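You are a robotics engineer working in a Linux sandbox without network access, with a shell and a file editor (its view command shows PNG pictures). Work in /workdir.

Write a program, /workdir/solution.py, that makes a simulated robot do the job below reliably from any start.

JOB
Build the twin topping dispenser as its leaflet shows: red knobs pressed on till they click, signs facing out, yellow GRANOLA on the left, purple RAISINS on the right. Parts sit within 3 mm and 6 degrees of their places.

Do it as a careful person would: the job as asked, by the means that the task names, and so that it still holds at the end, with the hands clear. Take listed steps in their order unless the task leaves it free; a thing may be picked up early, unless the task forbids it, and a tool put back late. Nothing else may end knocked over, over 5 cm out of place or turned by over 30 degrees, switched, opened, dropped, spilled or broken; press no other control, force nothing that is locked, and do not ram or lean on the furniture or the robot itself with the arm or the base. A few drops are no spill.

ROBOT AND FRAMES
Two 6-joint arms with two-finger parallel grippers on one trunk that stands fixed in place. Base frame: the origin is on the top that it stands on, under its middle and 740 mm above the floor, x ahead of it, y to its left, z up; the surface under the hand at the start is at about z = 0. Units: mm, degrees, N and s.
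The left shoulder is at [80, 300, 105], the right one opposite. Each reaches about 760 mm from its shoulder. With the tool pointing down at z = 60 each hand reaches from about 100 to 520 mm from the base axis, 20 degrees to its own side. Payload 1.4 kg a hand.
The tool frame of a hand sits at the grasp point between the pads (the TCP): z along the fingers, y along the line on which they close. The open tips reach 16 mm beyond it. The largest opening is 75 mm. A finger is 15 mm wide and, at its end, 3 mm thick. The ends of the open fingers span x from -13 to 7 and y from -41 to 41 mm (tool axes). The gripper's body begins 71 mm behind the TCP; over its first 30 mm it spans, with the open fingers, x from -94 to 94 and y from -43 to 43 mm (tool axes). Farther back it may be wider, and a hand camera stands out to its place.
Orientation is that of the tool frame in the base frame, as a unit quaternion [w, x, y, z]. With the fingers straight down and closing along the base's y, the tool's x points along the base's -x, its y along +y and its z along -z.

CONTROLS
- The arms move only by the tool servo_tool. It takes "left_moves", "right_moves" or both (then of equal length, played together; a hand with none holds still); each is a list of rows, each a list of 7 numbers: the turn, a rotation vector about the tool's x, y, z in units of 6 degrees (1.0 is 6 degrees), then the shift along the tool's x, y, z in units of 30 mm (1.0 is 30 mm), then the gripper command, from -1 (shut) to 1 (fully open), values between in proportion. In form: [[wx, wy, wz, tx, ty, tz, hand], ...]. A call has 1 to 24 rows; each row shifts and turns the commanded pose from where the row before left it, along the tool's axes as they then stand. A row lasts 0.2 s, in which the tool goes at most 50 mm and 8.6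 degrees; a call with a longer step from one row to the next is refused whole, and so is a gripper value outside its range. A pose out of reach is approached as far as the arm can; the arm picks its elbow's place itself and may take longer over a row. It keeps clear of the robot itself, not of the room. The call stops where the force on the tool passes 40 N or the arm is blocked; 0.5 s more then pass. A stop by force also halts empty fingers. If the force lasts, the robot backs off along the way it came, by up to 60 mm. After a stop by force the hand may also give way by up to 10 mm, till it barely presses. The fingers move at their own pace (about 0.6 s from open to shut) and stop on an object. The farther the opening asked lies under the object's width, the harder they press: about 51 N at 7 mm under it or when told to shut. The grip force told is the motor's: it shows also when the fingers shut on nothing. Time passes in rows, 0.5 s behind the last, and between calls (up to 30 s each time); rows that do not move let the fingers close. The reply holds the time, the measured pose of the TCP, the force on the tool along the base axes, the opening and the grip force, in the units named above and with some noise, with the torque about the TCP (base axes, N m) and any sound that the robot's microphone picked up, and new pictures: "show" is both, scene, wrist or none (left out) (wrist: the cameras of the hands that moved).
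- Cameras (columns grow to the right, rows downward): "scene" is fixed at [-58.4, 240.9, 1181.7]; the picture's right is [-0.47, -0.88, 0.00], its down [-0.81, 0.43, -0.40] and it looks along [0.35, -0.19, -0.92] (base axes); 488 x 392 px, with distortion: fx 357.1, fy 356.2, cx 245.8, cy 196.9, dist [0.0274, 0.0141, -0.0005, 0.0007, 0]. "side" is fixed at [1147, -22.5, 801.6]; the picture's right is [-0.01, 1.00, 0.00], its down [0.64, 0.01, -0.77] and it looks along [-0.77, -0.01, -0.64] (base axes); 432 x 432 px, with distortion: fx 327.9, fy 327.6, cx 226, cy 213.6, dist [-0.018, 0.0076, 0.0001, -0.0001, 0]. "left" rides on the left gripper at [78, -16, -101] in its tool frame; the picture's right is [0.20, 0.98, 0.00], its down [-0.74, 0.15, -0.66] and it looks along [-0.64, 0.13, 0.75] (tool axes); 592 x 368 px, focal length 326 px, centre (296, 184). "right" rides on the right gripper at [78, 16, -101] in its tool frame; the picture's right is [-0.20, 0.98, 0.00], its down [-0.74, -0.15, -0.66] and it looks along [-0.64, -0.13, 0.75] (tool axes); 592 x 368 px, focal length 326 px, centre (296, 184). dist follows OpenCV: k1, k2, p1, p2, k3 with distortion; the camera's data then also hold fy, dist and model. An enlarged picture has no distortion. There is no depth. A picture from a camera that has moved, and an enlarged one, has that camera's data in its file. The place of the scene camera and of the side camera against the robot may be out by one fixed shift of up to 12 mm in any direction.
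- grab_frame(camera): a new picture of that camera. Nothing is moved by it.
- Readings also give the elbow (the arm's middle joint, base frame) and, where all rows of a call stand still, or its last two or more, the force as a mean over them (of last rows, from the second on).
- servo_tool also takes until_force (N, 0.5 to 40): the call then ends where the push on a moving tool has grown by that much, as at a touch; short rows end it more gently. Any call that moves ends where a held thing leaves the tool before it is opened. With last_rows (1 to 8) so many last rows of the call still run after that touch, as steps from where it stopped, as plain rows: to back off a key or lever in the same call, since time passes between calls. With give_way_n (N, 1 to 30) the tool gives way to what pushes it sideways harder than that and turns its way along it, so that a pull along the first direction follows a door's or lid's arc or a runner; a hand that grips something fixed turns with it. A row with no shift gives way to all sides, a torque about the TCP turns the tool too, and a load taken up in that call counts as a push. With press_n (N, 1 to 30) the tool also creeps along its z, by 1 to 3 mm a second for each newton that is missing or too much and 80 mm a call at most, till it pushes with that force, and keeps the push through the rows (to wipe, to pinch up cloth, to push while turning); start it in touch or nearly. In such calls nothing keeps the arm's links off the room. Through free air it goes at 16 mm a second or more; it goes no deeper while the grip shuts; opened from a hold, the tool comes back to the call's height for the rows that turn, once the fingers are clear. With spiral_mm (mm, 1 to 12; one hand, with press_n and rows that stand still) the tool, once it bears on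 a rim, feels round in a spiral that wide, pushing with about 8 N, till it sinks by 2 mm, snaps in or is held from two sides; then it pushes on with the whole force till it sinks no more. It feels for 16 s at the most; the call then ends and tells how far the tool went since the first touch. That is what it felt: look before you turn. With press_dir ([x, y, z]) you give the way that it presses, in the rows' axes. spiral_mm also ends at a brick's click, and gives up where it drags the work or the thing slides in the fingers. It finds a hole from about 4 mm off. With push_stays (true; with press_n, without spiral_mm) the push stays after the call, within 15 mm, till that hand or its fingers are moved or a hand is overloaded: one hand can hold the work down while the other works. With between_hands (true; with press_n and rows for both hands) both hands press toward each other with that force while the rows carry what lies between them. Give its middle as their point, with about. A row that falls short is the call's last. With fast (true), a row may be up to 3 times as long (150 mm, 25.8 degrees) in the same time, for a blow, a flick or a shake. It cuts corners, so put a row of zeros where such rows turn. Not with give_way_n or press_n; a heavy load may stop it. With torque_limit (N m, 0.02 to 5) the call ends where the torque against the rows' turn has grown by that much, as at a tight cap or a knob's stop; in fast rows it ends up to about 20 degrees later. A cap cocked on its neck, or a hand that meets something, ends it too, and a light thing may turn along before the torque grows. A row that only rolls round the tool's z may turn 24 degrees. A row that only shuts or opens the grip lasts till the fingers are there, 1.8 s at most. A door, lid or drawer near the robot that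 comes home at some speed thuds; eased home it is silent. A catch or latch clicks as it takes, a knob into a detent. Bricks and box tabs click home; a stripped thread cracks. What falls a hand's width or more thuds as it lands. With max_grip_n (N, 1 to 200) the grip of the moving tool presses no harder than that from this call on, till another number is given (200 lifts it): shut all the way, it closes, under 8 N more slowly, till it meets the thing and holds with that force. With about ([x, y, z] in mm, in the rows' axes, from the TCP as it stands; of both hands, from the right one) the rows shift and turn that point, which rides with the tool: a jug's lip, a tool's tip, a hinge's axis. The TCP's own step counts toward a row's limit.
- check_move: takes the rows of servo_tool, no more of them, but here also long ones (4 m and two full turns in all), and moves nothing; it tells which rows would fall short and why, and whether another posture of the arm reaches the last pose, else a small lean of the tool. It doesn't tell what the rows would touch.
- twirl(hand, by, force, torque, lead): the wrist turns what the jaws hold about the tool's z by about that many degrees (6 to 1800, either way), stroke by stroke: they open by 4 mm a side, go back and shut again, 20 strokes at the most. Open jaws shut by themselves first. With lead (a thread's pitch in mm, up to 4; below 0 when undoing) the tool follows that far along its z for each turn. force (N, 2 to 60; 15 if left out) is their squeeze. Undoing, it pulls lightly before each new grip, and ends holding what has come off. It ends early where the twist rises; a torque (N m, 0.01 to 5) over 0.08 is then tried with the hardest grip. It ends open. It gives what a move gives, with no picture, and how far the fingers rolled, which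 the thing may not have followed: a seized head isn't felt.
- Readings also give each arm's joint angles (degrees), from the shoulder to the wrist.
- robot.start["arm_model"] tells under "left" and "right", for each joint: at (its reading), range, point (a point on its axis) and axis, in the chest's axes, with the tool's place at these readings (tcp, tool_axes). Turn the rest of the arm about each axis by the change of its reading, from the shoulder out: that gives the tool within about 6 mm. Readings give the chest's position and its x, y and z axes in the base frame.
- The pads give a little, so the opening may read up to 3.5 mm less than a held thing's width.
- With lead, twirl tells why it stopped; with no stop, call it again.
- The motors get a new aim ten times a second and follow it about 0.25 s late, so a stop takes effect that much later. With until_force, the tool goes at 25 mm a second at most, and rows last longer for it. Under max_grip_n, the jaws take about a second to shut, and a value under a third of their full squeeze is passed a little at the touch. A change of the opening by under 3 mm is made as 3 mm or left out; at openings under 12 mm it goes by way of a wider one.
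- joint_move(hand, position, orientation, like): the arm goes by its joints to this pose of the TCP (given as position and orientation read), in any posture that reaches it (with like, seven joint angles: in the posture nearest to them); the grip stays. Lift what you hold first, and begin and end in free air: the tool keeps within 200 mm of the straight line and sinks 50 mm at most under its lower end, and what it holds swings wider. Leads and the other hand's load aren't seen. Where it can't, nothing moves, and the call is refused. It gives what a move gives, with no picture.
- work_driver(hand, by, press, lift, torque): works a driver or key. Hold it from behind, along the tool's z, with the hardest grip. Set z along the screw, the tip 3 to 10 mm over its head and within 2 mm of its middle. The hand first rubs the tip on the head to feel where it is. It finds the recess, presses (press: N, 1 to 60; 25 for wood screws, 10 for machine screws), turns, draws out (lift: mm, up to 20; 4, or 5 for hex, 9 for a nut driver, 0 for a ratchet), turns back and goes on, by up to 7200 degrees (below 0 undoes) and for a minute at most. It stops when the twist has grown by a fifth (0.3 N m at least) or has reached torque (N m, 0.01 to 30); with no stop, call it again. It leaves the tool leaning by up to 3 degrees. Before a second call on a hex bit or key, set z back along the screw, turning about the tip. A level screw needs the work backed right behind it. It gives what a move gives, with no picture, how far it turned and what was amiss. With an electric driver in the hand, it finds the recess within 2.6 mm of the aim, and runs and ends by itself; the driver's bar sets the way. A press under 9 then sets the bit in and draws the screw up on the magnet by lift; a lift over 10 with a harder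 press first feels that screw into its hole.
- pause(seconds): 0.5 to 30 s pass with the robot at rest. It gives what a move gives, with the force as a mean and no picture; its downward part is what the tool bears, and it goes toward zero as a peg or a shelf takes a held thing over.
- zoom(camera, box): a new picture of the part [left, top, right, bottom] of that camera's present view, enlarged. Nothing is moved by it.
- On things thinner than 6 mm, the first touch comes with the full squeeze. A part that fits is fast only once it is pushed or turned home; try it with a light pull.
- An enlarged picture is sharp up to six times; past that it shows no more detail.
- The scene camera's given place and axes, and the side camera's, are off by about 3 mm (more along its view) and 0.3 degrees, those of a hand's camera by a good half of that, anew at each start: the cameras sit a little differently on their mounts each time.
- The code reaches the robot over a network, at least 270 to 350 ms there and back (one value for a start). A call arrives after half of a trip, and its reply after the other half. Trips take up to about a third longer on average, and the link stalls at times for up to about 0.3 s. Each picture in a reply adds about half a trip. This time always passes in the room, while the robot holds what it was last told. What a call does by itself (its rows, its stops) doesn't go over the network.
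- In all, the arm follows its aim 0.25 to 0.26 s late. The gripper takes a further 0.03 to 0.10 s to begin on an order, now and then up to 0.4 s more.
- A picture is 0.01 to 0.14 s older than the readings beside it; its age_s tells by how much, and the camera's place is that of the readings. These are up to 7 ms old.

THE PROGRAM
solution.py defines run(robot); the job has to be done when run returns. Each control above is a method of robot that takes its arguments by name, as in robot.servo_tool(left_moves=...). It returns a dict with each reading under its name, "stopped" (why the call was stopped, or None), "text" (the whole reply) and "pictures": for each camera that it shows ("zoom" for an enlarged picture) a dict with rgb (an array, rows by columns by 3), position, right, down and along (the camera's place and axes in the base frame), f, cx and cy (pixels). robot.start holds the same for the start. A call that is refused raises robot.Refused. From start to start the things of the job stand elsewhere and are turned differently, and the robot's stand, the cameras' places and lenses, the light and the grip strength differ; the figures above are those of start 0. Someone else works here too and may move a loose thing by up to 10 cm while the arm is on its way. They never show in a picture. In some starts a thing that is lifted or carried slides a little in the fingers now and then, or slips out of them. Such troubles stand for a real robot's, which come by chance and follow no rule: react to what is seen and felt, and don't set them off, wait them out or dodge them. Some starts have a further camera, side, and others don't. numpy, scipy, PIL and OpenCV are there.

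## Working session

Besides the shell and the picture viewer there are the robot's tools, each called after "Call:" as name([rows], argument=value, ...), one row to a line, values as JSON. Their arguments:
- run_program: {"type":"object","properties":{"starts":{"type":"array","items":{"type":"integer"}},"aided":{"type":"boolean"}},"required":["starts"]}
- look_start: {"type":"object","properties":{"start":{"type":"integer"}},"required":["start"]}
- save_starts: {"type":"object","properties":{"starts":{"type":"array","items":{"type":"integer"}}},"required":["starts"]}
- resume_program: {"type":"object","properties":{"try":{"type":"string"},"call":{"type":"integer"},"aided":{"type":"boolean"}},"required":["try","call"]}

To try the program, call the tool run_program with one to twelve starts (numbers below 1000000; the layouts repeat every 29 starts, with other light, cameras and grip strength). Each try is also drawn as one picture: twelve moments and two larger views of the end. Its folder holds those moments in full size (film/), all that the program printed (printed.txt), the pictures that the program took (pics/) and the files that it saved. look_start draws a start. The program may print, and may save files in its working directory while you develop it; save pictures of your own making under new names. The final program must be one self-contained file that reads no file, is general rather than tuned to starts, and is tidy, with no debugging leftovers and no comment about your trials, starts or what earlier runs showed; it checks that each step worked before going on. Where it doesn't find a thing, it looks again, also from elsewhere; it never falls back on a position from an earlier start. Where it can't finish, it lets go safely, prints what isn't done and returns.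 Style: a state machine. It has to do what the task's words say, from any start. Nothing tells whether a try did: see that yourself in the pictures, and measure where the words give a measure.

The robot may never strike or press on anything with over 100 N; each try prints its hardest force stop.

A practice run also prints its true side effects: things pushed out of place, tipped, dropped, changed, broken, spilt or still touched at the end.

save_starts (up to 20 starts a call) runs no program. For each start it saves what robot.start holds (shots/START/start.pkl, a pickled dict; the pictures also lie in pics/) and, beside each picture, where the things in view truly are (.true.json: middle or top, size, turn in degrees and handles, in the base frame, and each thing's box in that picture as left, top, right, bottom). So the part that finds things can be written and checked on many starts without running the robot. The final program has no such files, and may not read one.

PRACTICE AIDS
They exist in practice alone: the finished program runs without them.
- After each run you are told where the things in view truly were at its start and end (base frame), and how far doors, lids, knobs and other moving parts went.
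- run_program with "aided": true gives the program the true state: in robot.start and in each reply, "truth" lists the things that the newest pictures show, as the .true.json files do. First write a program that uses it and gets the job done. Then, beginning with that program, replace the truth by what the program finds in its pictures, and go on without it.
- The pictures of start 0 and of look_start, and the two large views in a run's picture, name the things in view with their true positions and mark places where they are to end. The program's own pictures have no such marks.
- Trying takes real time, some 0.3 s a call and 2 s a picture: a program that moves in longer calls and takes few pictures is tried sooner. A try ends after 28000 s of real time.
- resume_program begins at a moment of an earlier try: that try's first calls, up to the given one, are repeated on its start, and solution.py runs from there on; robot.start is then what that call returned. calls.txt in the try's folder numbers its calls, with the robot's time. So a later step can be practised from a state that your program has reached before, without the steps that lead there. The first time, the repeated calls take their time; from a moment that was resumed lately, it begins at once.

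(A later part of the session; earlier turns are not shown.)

```bash
cd /workdir; cat tools/harness.py tools/mk.sh tools/dev.py tools/x2.py tools/x3.py tools/lk.py tools/ld.py tools/tl.sh; ls runs | tail -30; df -h . | tail -1
```

```text
# ---- development harness: logging, overlays, state pickles, resume
import io,os,sys,traceback
_LOG=open('log.txt','w',buffering=1);_T=[0.,0]
def log(*a): _LOG.write('%6.1f c%d '%tuple(_T)+' '.join(x if isinstance(x,str) else np.array2string(np.asarray(x,float),precision=1,suppress_small=True,floatmode='fixed') for x in a)+'\n')
_print=print
def print(*a): log('PRINT',' '.join(map(str,a)))
_call=Rig.call
class TimeUp(BaseException): pass
_reply=[None];_truth={}
_lim=[1800.,time.time(),None]
def _call2(s,control,**k):
    if _lim[2] is None: _lim[2]=_T[0] if _T[0] else s.robot.start['t']
    if _T[0]-_lim[2]>_lim[0] or time.time()-_lim[1]>1.6*_lim[0]+200: raise TimeUp()
    r=_call(s,control,**k);_T[0]=r.get('t',_T[0]);_T[1]+=1;_reply[0]=r
    for t in r.get('truth') or []: _truth[t['name']+str(t.get('id',''))]=t
    if r.get('stopped'): log('STOP',r['stopped'])
    for w in('thud','click','crack','slid','slip'):
        for l in r['text'].split('\n'):
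            if w in l and not l.startswith('stopped'): log('HEARD',l[:200]);break
    if control=='servo_tool':
        for h,a in s.arms.items():
            if h+'_moves' in k: _last[h]=len(k[h+'_moves'])
    return r
_last={};Rig.call=_call2
_moves=[];_play=Rig.play
def _play2(s,paths,**k):
    q0={a:a.q for a in paths};r=_play(s,paths,**k)
    for a,p in paths.items(): _moves.append((a.name,len(p),q0[a],a.goal,a.q,inverse(inv(a.shoulder)@a.aim),a.heading,a.trim,a.lag(),a.stray(),a.load is not None,_job[0].state.__name__ if _job[0] else ''))
    for a,p in paths.items(): log('   mv',a.name[0],'n%d'%len(p),'lag',a.lag(),'F',a.force,'gap %.1f'%a.gap)
    return r
Rig.play=_play2
_study=Sight.study;_n=[0];_job=[None]
def _study2(s,views,suspect=None):
    _n[0]+=1;names={id(c):n for n,c in s.rig.cameras.items()}
    data=[(names[id(v.camera)],cv2.imencode('.jpg',v.rgb,[1,97,cv2.IMWRITE_JPEG_SAMPLING_FACTOR,cv2.IMWRITE_JPEG_SAMPLING_FACTOR_444])[1],v.f,v.centre+.5) for v in views]
    _job[0].looked=(data,suspect);save_job(_job[0],'look%03d.pkl'%_n[0]);_job[0].looked=None
    t0=time.process_time();L=suspect.local if suspect else None
    fit,ch=_study(s,views,suspect)
    if ch is not None: log("  CHANGE",twist(ch))
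    log('  look%d'%_n[0],'+'.join(names[id(v.camera)][:2] for v in views),'%.1fs'%(time.process_time()-t0),*(['d',twist(inv(L)@suspect.local),'*%d/%.2f'%(fit.seen[suspect],fit.support[suspect])] if suspect else []),' '.join('%s %d/%.2f'%(t.kind.name[:3],fit.seen[t],fit.support[t]) for t in fit.things if fit.seen[t]>25 and t is not suspect and (fit.support[t]<.36 or t.kind.name=='stand')))
    return fit,ch
Sight.study=_study2
_pan=Rig.panorama
def _pan2(s,*a):
    v=_pan(s,*a)
    if not os.path.exists('pano.pkl') and _T[1]<30: pickle.dump(dict(pic=png(dict(rgb=v.rgb,f=v.f,cx=v.centre[0]+.5,cy=v.centre[1]+.5)),start=dict(s.robot.start),q={h:a.q for h,a in s.arms.items()}),open('pano.pkl','wb'))
    return v
Rig.panorama=_pan2
_miss=Job.miss
def _miss2(s,o):
    m=_miss(s,o);t=s.move.thing;P=t.kind.twin(s.place(o),t.pose);R=s.bench.stand.pose[:3,:3]
    log('  miss',o,'%.2f'%m,np.r_[rotvec(t.pose@inv(P))@R,(t.pose-P)[:3,3]@R]);return m
Job.miss=_miss2
def save_job(job,path):
    class P(pickle.Pickler):
        def persistent_id(s,o):
            if o is job.rig.robot: return 'robot'
            if isinstance(o,Site): return 'N' if path.startswith('look') else None
            if isinstance(o,Kind): return 'K'+o.name
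            if isinstance(o,Shape): return 'S'+next((n for n,k in job.bench.kinds.items() if k.shape is o),'')
            if isinstance(o,type) and o.__name__ in globals() and globals()[o.__name__] is o: return 'C'+o.__name__
            if o is job.bench.chart and o is not None:
                if _chart[0] is not o:
                    _chart[:]=o,os.path.abspath('chart%d.npz'%_T[1]);v=o[0].__self__;np.savez_compressed(_chart[1],d=o[2].astype(np.uint16),f=v.f,c=v.centre)
                return 'H'+_chart[1]
    old=job.state;job.state=old.__name__ if old else None;tr=job.__dict__.pop('trouble',None)
    with open(path,'wb') as f: P(f).dump(job.__dict__ and (job,_T[1]))
    job.state=old;job.trouble=tr
_chart=[None,None];_KF=[]
def load_job(robot,path):
    if not _KF: _KF.extend((make_kinds(),finger_shape()))
    K,F=_KF;ch=[]
    class U(pickle.Unpickler):
        def persistent_load(s,i):
            if i=='robot': return robot
            if i=='N': return None
            if i[0]=='H': ch.append(i[1:]);return None
            return K[i[1:]] if i[0]=='K' else globals()[i[1:]] if i[0]=='C' else K[i[1:]].shape if i[1:] else F
    job,n=U(open(path,'rb')).load();job.state=getattr(job,job.state) if job.state else None;_T[1]=n
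    if ch:
        z=np.load(ch[0]);v=View(dict(rgb=np.zeros((8,8,3),np.uint8),f=float(z['f']),cx=z['c'][0]+.5,cy=z['c'][1]+.5),job.rig.cameras['scene']);job.bench.chart=(v.project,v.f,z['d'].astype(np.float32));_chart[:]=job.bench.chart,ch[0]
    return job
def _reduce(self,protocol): return _new,(type(self),),self.__dict__
def _new(c): return c.__new__(c)
def report(job):
    b=job.bench
    if not b.all('stand'): return
    for t in b.things:
        if t.station is not None:
            N=b.stand.pose@shift(STATIONS[t.station],0,0)@t.kind.seat;P=t.kind.twin(t.pose,N)
            log('END',t.kind.name,str(t.station),(P[:3,3]-N[:3,3])@b.stand.pose[:3,:3],'%.1f'%apart(P,N)[1])
def drive(job,until=lambda:False):
    while job.state and not until():
        m=job.move;name=job.state.__name__
        log('==',name,*([m.thing.kind.name,m.arm.name,'st %s'%job.station,'relay' if m.target.station is None else '','cost %.1f w %.0f'%(m.cost,m.width),m.way[0],m.way[-1]] if m and name not in('choose','survey','finish') else []),'cpu %.0f'%time.process_time())
        if name in('choose','line_up','carry','release','press','insert'): save_job(job,'job%d.pkl'%_T[1])
        if name=='choose' and job.open_seats() and job.open_seats()[0][0]==_conf.get('stop'): break
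        job.step()
        if time.time()-_lim[1]>1.6*_lim[0]+200: raise TimeUp()
def truth(*names):
    for t in _reply[0].get('truth') or []:
        if any(n in t['name'] for n in names): log('TRUTH',t['name'],t['centre'],'yaw %s tilt %s'%(t['yaw'],t['tilt']),*[k+str(v) for k,v in t.items() if k not in('name','centre','yaw','tilt','size','box','foot_top_z')])
def snap(job,name,cam,points=None):
    cv2.imwrite(name+'.png',job.rig.view(cam,points).rgb[...,::-1])
_conf={}
def run(robot):
    _conf.update(eval(open('/workdir/tools/conf.txt').read()));conf=_conf
    resume=conf.get('resume') if robot.start['t']>0 else None
    if isinstance(resume,list): resume=min(resume,key=lambda p:abs(p[0]-robot.start['t']))[1]
    job=load_job(robot,resume) if resume else Job(robot)
    _job[0]=job;_lim[:]=conf.get('tmax',1800),time.time(),robot.start['t'];_T[0]=robot.start['t'];_reply[0]=robot.start
    try:
        if 'experiment' in globals(): experiment(job)
        else: drive(job)
    except TimeUp:
        log('TIMEUP');_print('TIMEUP')
    except Exception:
        log('CRASH',traceback.format_exc());_print(traceback.format_exc()[-600:])
    pickle.dump(_moves,open('moves.pkl','wb'));save_job(job,'job_end.pkl');report(job)
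    _print('placed',sum(t.station is not None for t in job.bench.things),'cpu %.0f'%time.process_time(),'calls',_T[1])
#!/bin/bash
# dev build: tools/mk.sh "conf dict" [experiment.py]
cd /workdir; echo "${1:-{\}}" > tools/conf.txt; cat src/[a-y]_*.py tools/dev.py tools/harness.py $2 > solution.py; python -m py_compile solution.py

# ---- development helpers (not in the final program)
import pickle,time
TRUE_KIND={'dispenser stand':'stand','catch pan':'pan','black chute':'chute','wheel housing':'housing','paddle wheel':'wheel','clear hopper':'hopper','granola sign':'granola','raisins sign':'raisins','hopper cover':'cover','red knob':'knob'}
TRUE_OFF={'pan':(0,8.5,0),'wheel':(0,10.5,20.6),'hopper':(0,4,0),'granola':(0,0,4),'raisins':(0,0,4)}
def truth_poses(truth):
    out=[]
    for t in truth:
        k=TRUE_KIND.get(t['name'])
        if k is None: continue
        T=flat(t['centre'][0],t['centre'][1],t['yaw']);out.append((k,T@shift(TRUE_OFF.get(k,(0,0,0)))))
        if k=='granola': out.append(('rack',T@shift(0,26,0)))
    return out
def unpng(p): return dict(p,rgb=cv2.imdecode(p['rgb'],1)) if p['rgb'].ndim<3 else p
def png(p): return dict(p,rgb=cv2.imencode('.png',p['rgb'])[1])
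def draw(view,things,hiders=None,scale=1,gain=1.,gap=5):
    im=(255*(view.rgb[...,::-1]/255.)**(1/gain)).astype(np.uint8)
    im=cv2.resize(im,None,fx=scale,fy=scale,interpolation=cv2.INTER_CUBIC if scale>=1 else cv2.INTER_AREA)
    for t in things:
        i=visible_edges(view,t,things if hiders is None else hiders,gap/scale)
        for u,v in (view.project(apply(t.pose,t.shape.points[i]))[0]+.5)*scale:
            if 0<=u<im.shape[1] and 0<=v<im.shape[0]: im[int(v),int(u)]=(0,255,255) if t.shape.tint else (255,0,255)
    return im
KP=np.array([80,80,80,10,10,10.])
def jac(arm,q,point):
    F=arm.frames(q);ax=np.array([F[k,:3,a] for k,a in enumerate(JOINT_AXES)])
    return ax,cross(ax,point-F[:6,:3,3])/1000
def experiment(job):
    arm,knob=job.move.arm,job.move.thing;rig=job.rig
    R=job.bench.stand.pose[:3,:3]
    def show(tag):
        r=_reply[0];ax,lin=jac(arm,arm.q,arm.hand.pose[:3,3])
        tau=-(lin@arm.force+ax@np.array(r[arm.name+'_wrist_torque']));dq=inverse(inv(arm.shoulder)@arm.aim)-arm.q
        log(tag,'knob',(knob.pose-job.place(np.zeros(3)))[:3,3]@R,'turn',rotvec(knob.pose@inv(job.place(np.zeros(3))))@R,'F',arm.force@R,'tau*10',10*tau,'dq',dq,'|',' '.join(l for l in r['text'].split('\n') if 'heard' in l)[:150])
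        return 'snap' in r['text']
    for y in (-17,-11,-6): rig.line(arm,job.tool_at(np.array([0,y,0.])),6)
    rig.settle(arm,1,1);show('on')
    q0=arm.goal;ax,lin=jac(arm,q0,apply(knob.pose,6*Z));W=np.zeros(3);last=np.zeros(3)
    for f in _conf['forces']:
        want=R@(0,f,-_conf['down'](f))
        W=W+1.3*(want-last)+0.6*(last+arm.force)*(norm(last)>0);last=want
        rig.move({arm:[q0+np.degrees(lin@W/KP)]},6,slack=200)
        if show('f=%.1f W %.0f'%(f,norm(W))): break
    snap(job,'s1','side',knob.middle+R@(0,25,0)+55*np.vstack([np.eye(3),-np.eye(3)]));truth('stand','knob','wheel')
    rig.move({arm:[q0]},9,slack=200);show('back')
    job.let_go(job.bench.stand,knob.pose)
    snap(job,'s2','side',knob.middle+R@(0,25,0)+55*np.vstack([np.eye(3),-np.eye(3)]));truth('stand','knob','wheel')
KP=np.array([80,80,80,10,10,10.])
def jac(arm,q,point):
    F=arm.frames(q);ax=np.array([F[k,:3,a] for k,a in enumerate(JOINT_AXES)])
    return ax,cross(ax,point-F[:6,:3,3])/1000
def experiment(job):
    rig=job.rig;b=job.bench;R=b.stand.pose[:3,:3]
    if job.move.arm.load is not None:
        arm,knob=job.move.arm,job.move.thing
        for y in (-17,-11,-6): rig.line(arm,job.tool_at(np.array([0,y,0.])),6)
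        rig.settle(arm,1,1)
        job.let_go(b.stand,knob.pose);job.sight.look(knob,arm,afar=True)
    knob=job.move.thing;wheel=[t for t in b.all('wheel') if t.station==knob.station][0]
    A=b.seat(wheel.kind,knob.station);A=moved(A,(wheel.pose-A)[:3,3])
    w=62.;front=np.array([0,-69.5,0]);tau=np.degrees(np.arcsin(14.5/w));best=None
    for arm in job.arms:
      for flip in turns(Z,2):
        for psi in _conf['psi']:
            F=turn(X,tau)@turn(Y,180+psi)@flip;rear=front+w*turn(X,tau)[:3,1]
            T=A@shift(rear-36*turn(X,tau)[:3,1])@F@shift(0.5,0,-16)
            q=arm.solve(np.array([T,moved(T,30*Z)]));c=leeway(q).min();log(arm.name,psi,'%.0f'%c,q[0])
            if best is None or c>best[0]: best=c,arm,T
    _,arm,T=best;arm.opening=72.
    job.watch(arm,[arm.solve(T),arm.solve(moved(T,30*Z))],apply(knob.pose,knob.shape.skin))
    job.arrive(arm,moved(T,30*Z),lambda:None);rig.settle(arm,1.5,2);job.sight.look(knob,arm,afar=True)
    rig.line(arm,moved(T,8*Z));rig.settle(arm,1,2)
    box=knob.middle+R@(0,30,5)+55*np.vstack([np.eye(3),-np.eye(3)]);other=job.other(arm).name
    def show(tag):
        r=_reply[0]
        log(tag,'tool',(arm.hand.pose-T)[:3,3]@R,'turn',rotvec(arm.hand.pose@inv(T))@R,'F',arm.force@R,'gap %.1f grip %.1f'%(arm.gap,r[arm.name+'_grip_force']),'|',' '.join(l for l in r['text'].split('\n') if 'heard' in l)[:150])
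        return 'snap' in r['text']
    def pics(n):
        snap(job,'s%d_a'%n,'side',box);truth('stand','knob','wheel');snap(job,'s%d_b'%n,other,box)
    rig.line(arm,T,6);show('down');pics(0)
    q0=arm.goal;ax,lin=jac(arm,q0,apply(A,rear))
    for f in _conf['forces']:
        rig.move({arm:[q0+np.degrees(lin@(-f*Z)/KP)]},6,slack=200);show('f=%d'%f)
    pics(1)
    for g in _conf['gaps']:
        rig.grip(arm,g,max_grip_n=_conf['grip']);s=show('g=%d'%g)
    pics(2)
    rig.grip(arm,72);show('open')
    rig.move({arm:[q0]},9,slack=200);show('back');rig.line(arm,moved(T,30*Z));pics(3)
# montage of looks (re-fitted with current sources): lk.py rundir cols scale n[:view[:x,y,w,h]] ...   (n with suffix b = before the fit, r = raw)
exec(open('/workdir/tools/ld.py').read())
d,cols,sc=sys.argv[1],int(sys.argv[2]),float(sys.argv[3]);ims=[]
for a in sys.argv[4:]:
    n,*rest=a.split(':');job,views,sus=load_look(d,n.rstrip('br'))
    if n[-1] not in 'br':
        L=sus.local if sus else None;fit,ch=job.sight.study(views,sus);print(end="" if ch is None else "CHANGE %s "%twist(ch))
        if sus: print(n,sus.kind.name,twist(inv(L)@sus.local),fit.seen[sus],round(fit.support[sus],2))
    for k,v in enumerate(views):
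        if rest and str(k) not in rest[0]: continue
        im=draw(v,job.bench.things if n[-1]!='r' else [],job.sight.hiders(),scale=sc,gain=1.3,gap=6)
        if len(rest)>1: x,y,w,h=(int(float(t)*sc) for t in rest[1].split(','));im=im[y:y+h,x:x+w].copy()
        cv2.putText(im,n,(3,14),0,.5,(255,255,255),1);ims.append(im)
mont(ims,'/workdir/v/a.png',cols)
# offline: exec it; load(path) gives a job from a pickle with current sources
exec(open('/workdir/tools/lib.py').read())
_src=open('/workdir/tools/harness.py').read()
exec(_src[_src.index('def save_job'):_src.index('def run(')].replace("_T[1]=n","pass"))
import io
class R:
    class Refused(Exception): pass
def load(path):
    class U(pickle.Unpickler): pass
    sys.modules.setdefault('solution',sys.modules['__main__'])
    return load_job(R(),path)
def log(*a): print(*a)
def load_look(run,n):
    job=load(f'/workdir/runs/{run}/look{int(n):03d}.pkl');data,suspect=job.looked
    views=[View(dict(rgb=cv2.imdecode(j,1),f=f,cx=c[0],cy=c[1]),job.rig.cameras[name],job.rig.blockers(name)) for name,j,f,c in data]
    return job,views,suspect
#!/bin/bash
# tl.sh run [lines] : tail of each log of a run number
for d in /workdir/runs/$1*; do echo "--- $(basename $d)"; grep -v " END " $d/log.txt | tail -${2:-8} | cut -c1-${3:-140} | sed 's/  */ /g'; done
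011_start1
012_start0
012_start2
013_start0
013_start4
014_start0
015_start0
015_start3
015_start5
015_start6
015_start7
016_start3
017_start0
017_start3
017_start5
017_start6
017_start7
018_start0
018_start3
018_start5
018_start6
018_start7
019_start3
020_start3
021_start3
022_start3
023_start3
024_start3
025_start3
026_start3
/dev/vda        252G  4.1G   78G   5% /
```

View /workdir/start0/pics/000_scene.png

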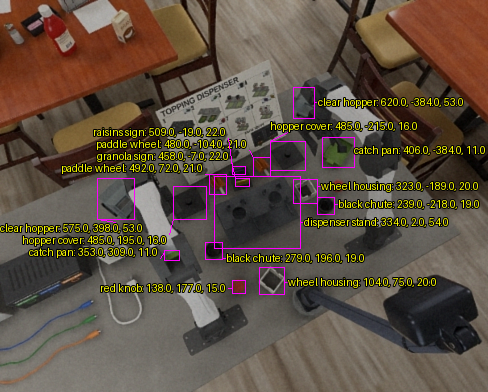

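```bash
cd /workdir; for r in 024 025; do grep -v "mv \|END" runs/${r}_start3/log.txt | cut -c1-230 | sed 's/  */ /g' | head -24; done; cat tools/t3.py tools/all29.sh tools/lib.py
```

```text
1348.7 c1038 on knob [ 0.6 -5.5 -0.3] turn [ 0.1 -0.1 -0.2] F [ 0.6 0.1 -0.6] tau*10 [ 1.4 -1.4 -3.5 -1.9 0.7 0.4] dq [-1.0 0.7 0.1 -1.5 1.0 -0.9] | 
1350.7 c1039 f=4.0 W 7 knob [ 1.5 -4.8 -1.5] turn [ 0.1 -0.7 -0.2] F [-0.6 -5.1 3.6] tau*10 [-12.6 9.6 12.5 3.7 -4.3 -0.2] dq [-1.7 1.3 1.2 0.9 -1.4 -1.0] | 
1352.2 c1040 f=5.5 W 9 knob [ 1.9 -5.0 -1.7] turn [ 0.0 -0.8 -0.2] F [-2.9 -4.8 4.0] tau*10 [-16.2 9.9 18.0 7.8 -6.5 -1.0] dq [-1.8 1.5 1.5 1.2 -1.6 -1.2] | 
1353.4 c1041 f=7.0 W 12 knob [ 1.0 -4.8 -1.6] turn [-0.0 -0.2 -0.3] F [ 0.7 -6.1 6.0] tau*10 [-11.5 15.8 19.1 4.6 -1.6 -0.2] dq [-1.9 2.0 1.4 0.4 -1.1 -1.0] | 
1355.1 c1042 f=8.5 W 14 knob [ 1.9 -4.3 -2.6] turn [-0.0 -0.5 -0.4] F [-0.1 -7.9 7.3] tau*10 [-17.6 19.3 24.7 7.0 -4.8 -0.9] dq [-2.2 2.1 1.7 1.6 -3.0 -1.4] | 
1356.5 c1043 f=10.0 W 17 knob [ 2.1 -4.3 -4.0] turn [-0.2 -0.8 -0.5] F [ -1.0 -10.9 7.2] tau*10 [-25.3 19.5 24.0 6.6 -9.0 -1.5] dq [-2.6 2.2 1.9 1.9 -4.2 -1.6] | 
1357.9 c1044 f=11.5 W 19 knob [ 1.9 -4.6 -5.7] turn [-0.4 -1.0 -0.6] F [ -0.4 -10.6 9.0] tau*10 [-24.5 23.8 30.0 8.3 -7.9 -1.3] dq [-2.8 2.2 2.4 2.7 -3.5 -2.0] | 
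1359.3 c1045 f=13.0 W 22 knob [ 2.5 -4.3 -6.1] turn [-0.3 -1.1 -0.6] F [ 1.5 -13.7 10.7] tau*10 [-28.0 29.3 32.1 6.9 -8.3 -1.2] dq [-3.1 2.6 2.6 3.2 -4.8 -2.0] | 
1361.0 c1046 f=14.5 W 24 knob [ 3.0 -4.0 -6.7] turn [-0.4 -1.1 -0.6] F [ -1.4 -13.4 10.5] tau*10 [-33.0 28.4 36.7 11.3 -11.8 -2.0] dq [-3.3 2.8 3.0 4.8 -6.1 -2.3] | 
1362.4 c1047 f=16.0 W 28 knob [ 3.2 -4.2 -7.5] turn [-0.3 -1.1 -0.8] F [ 2.6 -15.7 12.6] tau*10 [-31.3 33.9 35.8 6.4 -9.1 -0.4] dq [-3.8 3.2 3.2 5.2 -6.2 -2.6] | 
1364.5 c1048 f=17.5 W 30 knob [ 4.2 -3.7 -8.4] turn [-0.4 -1.8 -0.4] F [ -2.6 -19.4 14.4] tau*10 [-47.5 37.7 49.5 14.6 -17.5 -2.6] dq [-3.9 3.5 3.9 7.3 -8.7 -2.3] | 
1366.0 c1049 f=19.0 W 32 knob [ 3.5 -4.2 -8.4] turn [-0.5 -1.4 -0.7] F [ 1.0 -17.1 15.1] tau*10 [-36.5 40.0 47.7 11.7 -10.3 -1.4] dq [-3.8 3.7 4.0 6.3 -7.1 -2.4] | 
1367.8 c1050 f=20.5 W 35 knob [ 4.7 -3.1 -9.0] turn [-0.3 -1.6 -0.6] F [ 0.3 -23.1 16.9] tau*10 [-49.3 45.0 51.9 12.0 -16.9 -3.1] dq [-4.3 4.1 4.1 8.2 -9.6 -2.5] | heard: snap
1367.8 c1051 TRUTH dispenser stand [231.0 67.0 54.0] yaw -177.0 tilt 0
1367.8 c1051 TRUTH wheel housing [165.0 63.0 115.0] yaw -177.0 tilt 0
1367.8 c1051 TRUTH paddle wheel [165.0 75.0 127.0] yaw -177.0 tilt 90
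1367.8 c1051 TRUTH wheel housing [297.0 70.0 115.0] yaw -177.0 tilt 0
1367.8 c1051 TRUTH paddle wheel [295.0 79.0 127.0] yaw -176.0 tilt 92
1367.8 c1051 TRUTH red knob [292.0 121.0 126.0] yaw 6.0 tilt 92
1372.3 c1052 back knob [-1.0 -6.3 0.3] turn [-0.2 0.2 0.3] F [-3.2 1.6 1.1] tau*10 [-1.9 1.1 10.3 6.9 -0.8 -0.8] dq [-0.7 0.4 -0.3 -1.5 0.3 -0.4] | 
1376.1 c1055 TRUTH dispenser stand [231.0 67.0 54.0] yaw -177.0 tilt 0
1376.1 c1055 TRUTH wheel housing [165.0 63.0 115.0] yaw -177.0 tilt 0
1376.1 c1055 TRUTH paddle wheel [165.0 75.0 127.0] yaw -177.0 tilt 90
1376.1 c1055 TRUTH wheel housing [297.0 70.0 115.0] yaw -177.0 tilt 0
1348.7 c1038 on knob [ 0.0 -5.4 -0.2] turn [-0.1 -0.1 -0.0] F [-1.8 -2.1 1.5] tau*10 [-7.0 3.1 7.4 3.5 -3.0 -0.9] dq [-0.9 0.5 -0.0 -1.4 0.7 -0.8] | 
1350.5 c1039 f=4.0 W 6 knob [ 1.5 -4.7 -0.6] turn [ 0.0 -0.6 -0.1] F [-0.9 -4.5 2.8] tau*10 [-11.5 7.4 10.0 3.1 -4.5 -0.5] dq [-1.6 1.0 0.7 -0.8 -2.3 -0.8] | 
1351.9 c1040 f=5.0 W 7 knob [ 0.9 -4.1 -0.3] turn [ 0.2 -0.4 -0.4] F [ 1.3 -6.3 1.4] tau*10 [-11.0 4.2 -1.2 -4.0 -4.7 0.3] dq [-1.7 0.9 0.1 -1.9 -2.3 -0.6] | 
1353.6 c1041 f=6.0 W 8 knob [ 1.6 -4.5 -1.1] turn [ 0.1 -0.6 -0.4] F [-0.3 -4.1 1.7] tau*10 [-9.7 5.7 5.6 1.6 -3.9 -0.5] dq [-2.0 1.1 0.9 -0.1 -2.8 -1.3] | 
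1355.2 c1042 f=7.0 W 10 knob [ 2.1 -4.2 -1.6] turn [ 0.1 -0.9 -0.5] F [ 2.7 -6.2 1.2] tau*10 [-10.2 5.2 -3.1 -5.2 -4.1 1.3] dq [-2.3 1.2 1.2 -0.1 -3.9 -1.3] | 
1357.3 c1043 f=8.0 W 13 knob [ 3.2 -4.3 -2.5] turn [ 0.2 -1.0 -0.5] F [-2.3 -8.5 5.6] tau*10 [-23.6 14.3 20.9 7.1 -9.8 -0.9] dq [-2.8 1.7 1.5 2.4 -5.7 -1.8] | 
1359.2 c1044 f=9.0 W 13 knob [ 2.8 -3.6 -1.0] turn [ 0.2 -0.5 -0.6] F [-1.4 -8.2 3.5] tau*10 [-21.1 9.2 10.9 2.5 -10.0 -0.8] dq [-2.4 1.5 0.6 -0.2 -5.5 -1.1] | 
1360.4 c1045 f=10.0 W 15 knob [ 2.9 -3.4 -1.5] turn [ 0.1 -0.5 -0.5] F [ -1.1 -12.5 7.7] tau*10 [-28.7 19.4 23.7 5.2 -11.0 -1.1] dq [-2.5 2.1 1.1 -0.5 -6.2 -1.1] | 
1362.1 c1046 f=11.0 W 15 knob [ 1.9 -3.5 -0.2] turn [ 0.5 -0.3 -0.6] F [ 0.1 -8.6 2.7] tau*10 [-18.7 7.4 4.7 -1.4 -8.9 -0.5] dq [-2.5 1.2 0.2 -2.2 -5.2 -0.8] | 
1363.8 c1047 f=12.0 W 18 knob [ 2.6 -3.3 -2.5] turn [-0.1 -0.6 -0.9] F [ 0.9 -12.5 5.2] tau*10 [-26.7 14.9 11.2 -0.7 -11.6 -0.2] dq [-3.0 1.7 1.3 -1.1 -7.1 -1.8] | 
1365.2 c1048 f=13.0 W 19 knob [ 3.2 -2.8 -2.3] turn [ 0.3 -0.9 -0.7] F [ -0.8 -15.3 7.2] tau*10 [-34.4 20.0 20.5 3.5 -14.7 -2.1] dq [-3.2 1.9 1.4 -0.1 -7.8 -1.4] | 
1366.4 c1049 f=14.0 W 19 knob [ 2.5 -2.6 -2.8] turn [ 0.2 -0.7 -0.7] F [ 1.2 -13.0 4.1] tau*10 [-26.9 11.8 5.3 -3.6 -12.3 0.0] dq [-2.8 1.8 0.9 -0.9 -7.4 -1.1] | 
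1368.2 c1050 f=15.0 W 21 knob [ 3.3 -2.5 -5.0] turn [-0.0 -1.2 -0.9] F [ -0.9 -14.2 6.1] tau*10 [-33.3 16.8 16.5 2.3 -14.7 -1.0] dq [-3.4 1.7 1.8 1.1 -8.7 -1.9] | 
1369.5 c1051 f=16.0 W 24 knob [ 3.1 -1.2 -4.5] turn [ 0.2 -0.7 -1.1] F [ -2.2 -12.8 6.5] tau*10 [-33.1 16.6 20.5 5.0 -15.1 -1.2] dq [-3.3 2.1 1.7 1.2 -9.3 -1.8] | 
1370.9 c1052 f=17.0 W 27 knob [ 2.2 1.8 -2.1] turn [ 0.6 0.1 -2.1] F [ -2.6 -14.1 6.2] tau*10 [-36.3 16.3 19.3 4.5 -16.5 -1.6] dq [-3.6 1.9 1.7 0.4 -9.5 -2.0] | 
1372.3 c1053 f=18.0 W 30 knob [ 1.1 4.7 -2.0] turn [ 1.2 0.6 -2.8] F [ -2.8 -13.3 4.4] tau*10 [-34.9 11.6 12.8 2.6 -16.7 -1.6] dq [-3.7 1.7 1.4 0.8 -9.3 -2.0] | 
1373.8 c1054 f=19.0 W 36 knob [ 0.4 7.2 -2.5] turn [ 1.5 1.0 -3.3] F [ -3.1 -12.7 5.0] tau*10 [-34.6 13.0 15.9 4.1 -16.2 -1.7] dq [-3.9 1.9 1.5 1.6 -9.7 -2.4] | 
1375.3 c1055 f=20.0 W 42 knob [ 0.8 14.3 -1.1] turn [ 2.4 1.9 -4.6] F [ -4.8 -11.8 4.2] tau*10 [-36.4 11.0 16.2 6.0 -18.0 -2.5] dq [ -3.4 1.9 1.4 3.1 -10.4 -1.9] | 
1376.7 c1056 f=21.0 W 49 knob [ 0.1 18.0 -1.1] turn [ 2.7 2.5 -5.4] F [ -5.5 -12.5 4.9] tau*10 [-39.5 12.2 18.8 6.7 -18.6 -2.0] dq [ -3.5 1.9 1.6 2.8 -11.0 -2.0] | heard: snap
1376.7 c1057 TRUTH dispenser stand [235.0 54.0 54.0] yaw 178.0 tilt 0
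1376.7 c1057 TRUTH wheel housing [168.0 57.0 115.0] yaw 178.0 tilt 0
1376.7 c1057 TRUTH paddle wheel [169.0 69.0 127.0] yaw 178.0 tilt 90
1376.7 c1057 TRUTH wheel housing [299.0 50.0 116.0] yaw 178.0 tilt 3
1376.7 c1057 TRUTH paddle wheel [299.0 59.0 129.0] yaw 180.0 tilt 92
exec(open('/workdir/tools/lib.py').read())
class R:
    Refused=Exception
_K=make_kinds();make_kinds=lambda:_K
def bench_of(s):
    r=R();r.start=start_of(s);rig=Rig(r);b=Bench(rig)
    for k,T in truth_poses(TR[s]): b.things.append(Thing(b.kinds[k],T))
    y=(b.all('cover')[0].pose[1,3]+b.all('cover')[1].pose[1,3])/2
    b.things.append(Thing(b.kinds['leaflet'],flat(552,y,-90)));b.clutter_gaps=lambda balls:np.maximum(np.minimum(np.minimum(650-balls[...,0],balls[...,1]+760),max(t.middle[1] for t in b.things)+120-balls[...,1]),balls[...,2]-170)-balls[...,3];return b
def tilt(T): return np.degrees(np.arccos(-T[2,2]))
def simulate(s,only=None):
    b=bench_of(s);line='%2d '%s;t0=time.time()
    for step in STEPS:
        for st,name in enumerate(step):
            loose=[t for t in b.all(name) if t.station is None]
            if not loose: loose=[t for t in b.all(name)];loose=[Thing(loose[0].kind,first[name])];b.things+=loose
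            S=b.seat(loose[0].kind,st);th=min(loose,key=lambda t:(-1 if st==0 else 1)*np.dot(t.middle,b.stand.pose[:3,0]) *-1)
            if st==0: first={name:th.pose}
            txt=''
            for k in range(4):
                if only and name not in only: break
                m=plan_move(b,th,st)
                if not np.isfinite(m.cost): txt+='XXX';break
                txt+=m.arm.name[0]
                if m.target.station is not None: txt+='%.0f'%m.cost+('d%d'%m.way[-1,2] if m.way[-1,2]>1 and name!='chute' else '');break
                th.pose=m.target.pose;th.relays+=1
            th.ride_on(b.stand,S);th.station=st
            if name=='pan' and txt: m=plan_push(b,th,4-m.way[-1,1]);txt+='P%s%.0f'%(m.arm.name[0],m.cost)
            line+=(name[:3]+':' if st==0 else '/')+txt if txt else ''
        line+=' '
    print(line,'%.0fs'%(time.time()-t0),flush=True)
if __name__=='__main__':
    print({k:len(v.holds) for k,v in _K.items()})
    for s in eval(sys.argv[1]): simulate(s,sys.argv[2:] or None)
export OMP_NUM_THREADS=1 OPENBLAS_NUM_THREADS=1; t=$1; shift; (python $t 'range(0,29,2)' "$@" > /tmp/a.txt &  python $t 'range(1,29,2)' "$@" > /tmp/b.txt; wait); cat /tmp/a.txt /tmp/b.txt | grep -v "'stand'" | sort -n -s
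# offline lib: exec it.  Loads the src modules plus helpers.
import glob,pickle,time,json,sys,os
for _f in sorted(glob.glob('/workdir/src/[a-y]_*.py')): exec(compile(open(_f).read(),_f,'exec'))
exec(open('/workdir/tools/dev.py').read())
sys.path.insert(0,'/workdir/tools');from mont import mont
np.set_printoptions(precision=2,suppress=True,linewidth=170)
TR=pickle.load(open('/workdir/tools/truth.pkl','rb'))
def start_of(s): return pickle.load(open(f'/workdir/shots/{s}/start.pkl','rb'))
```

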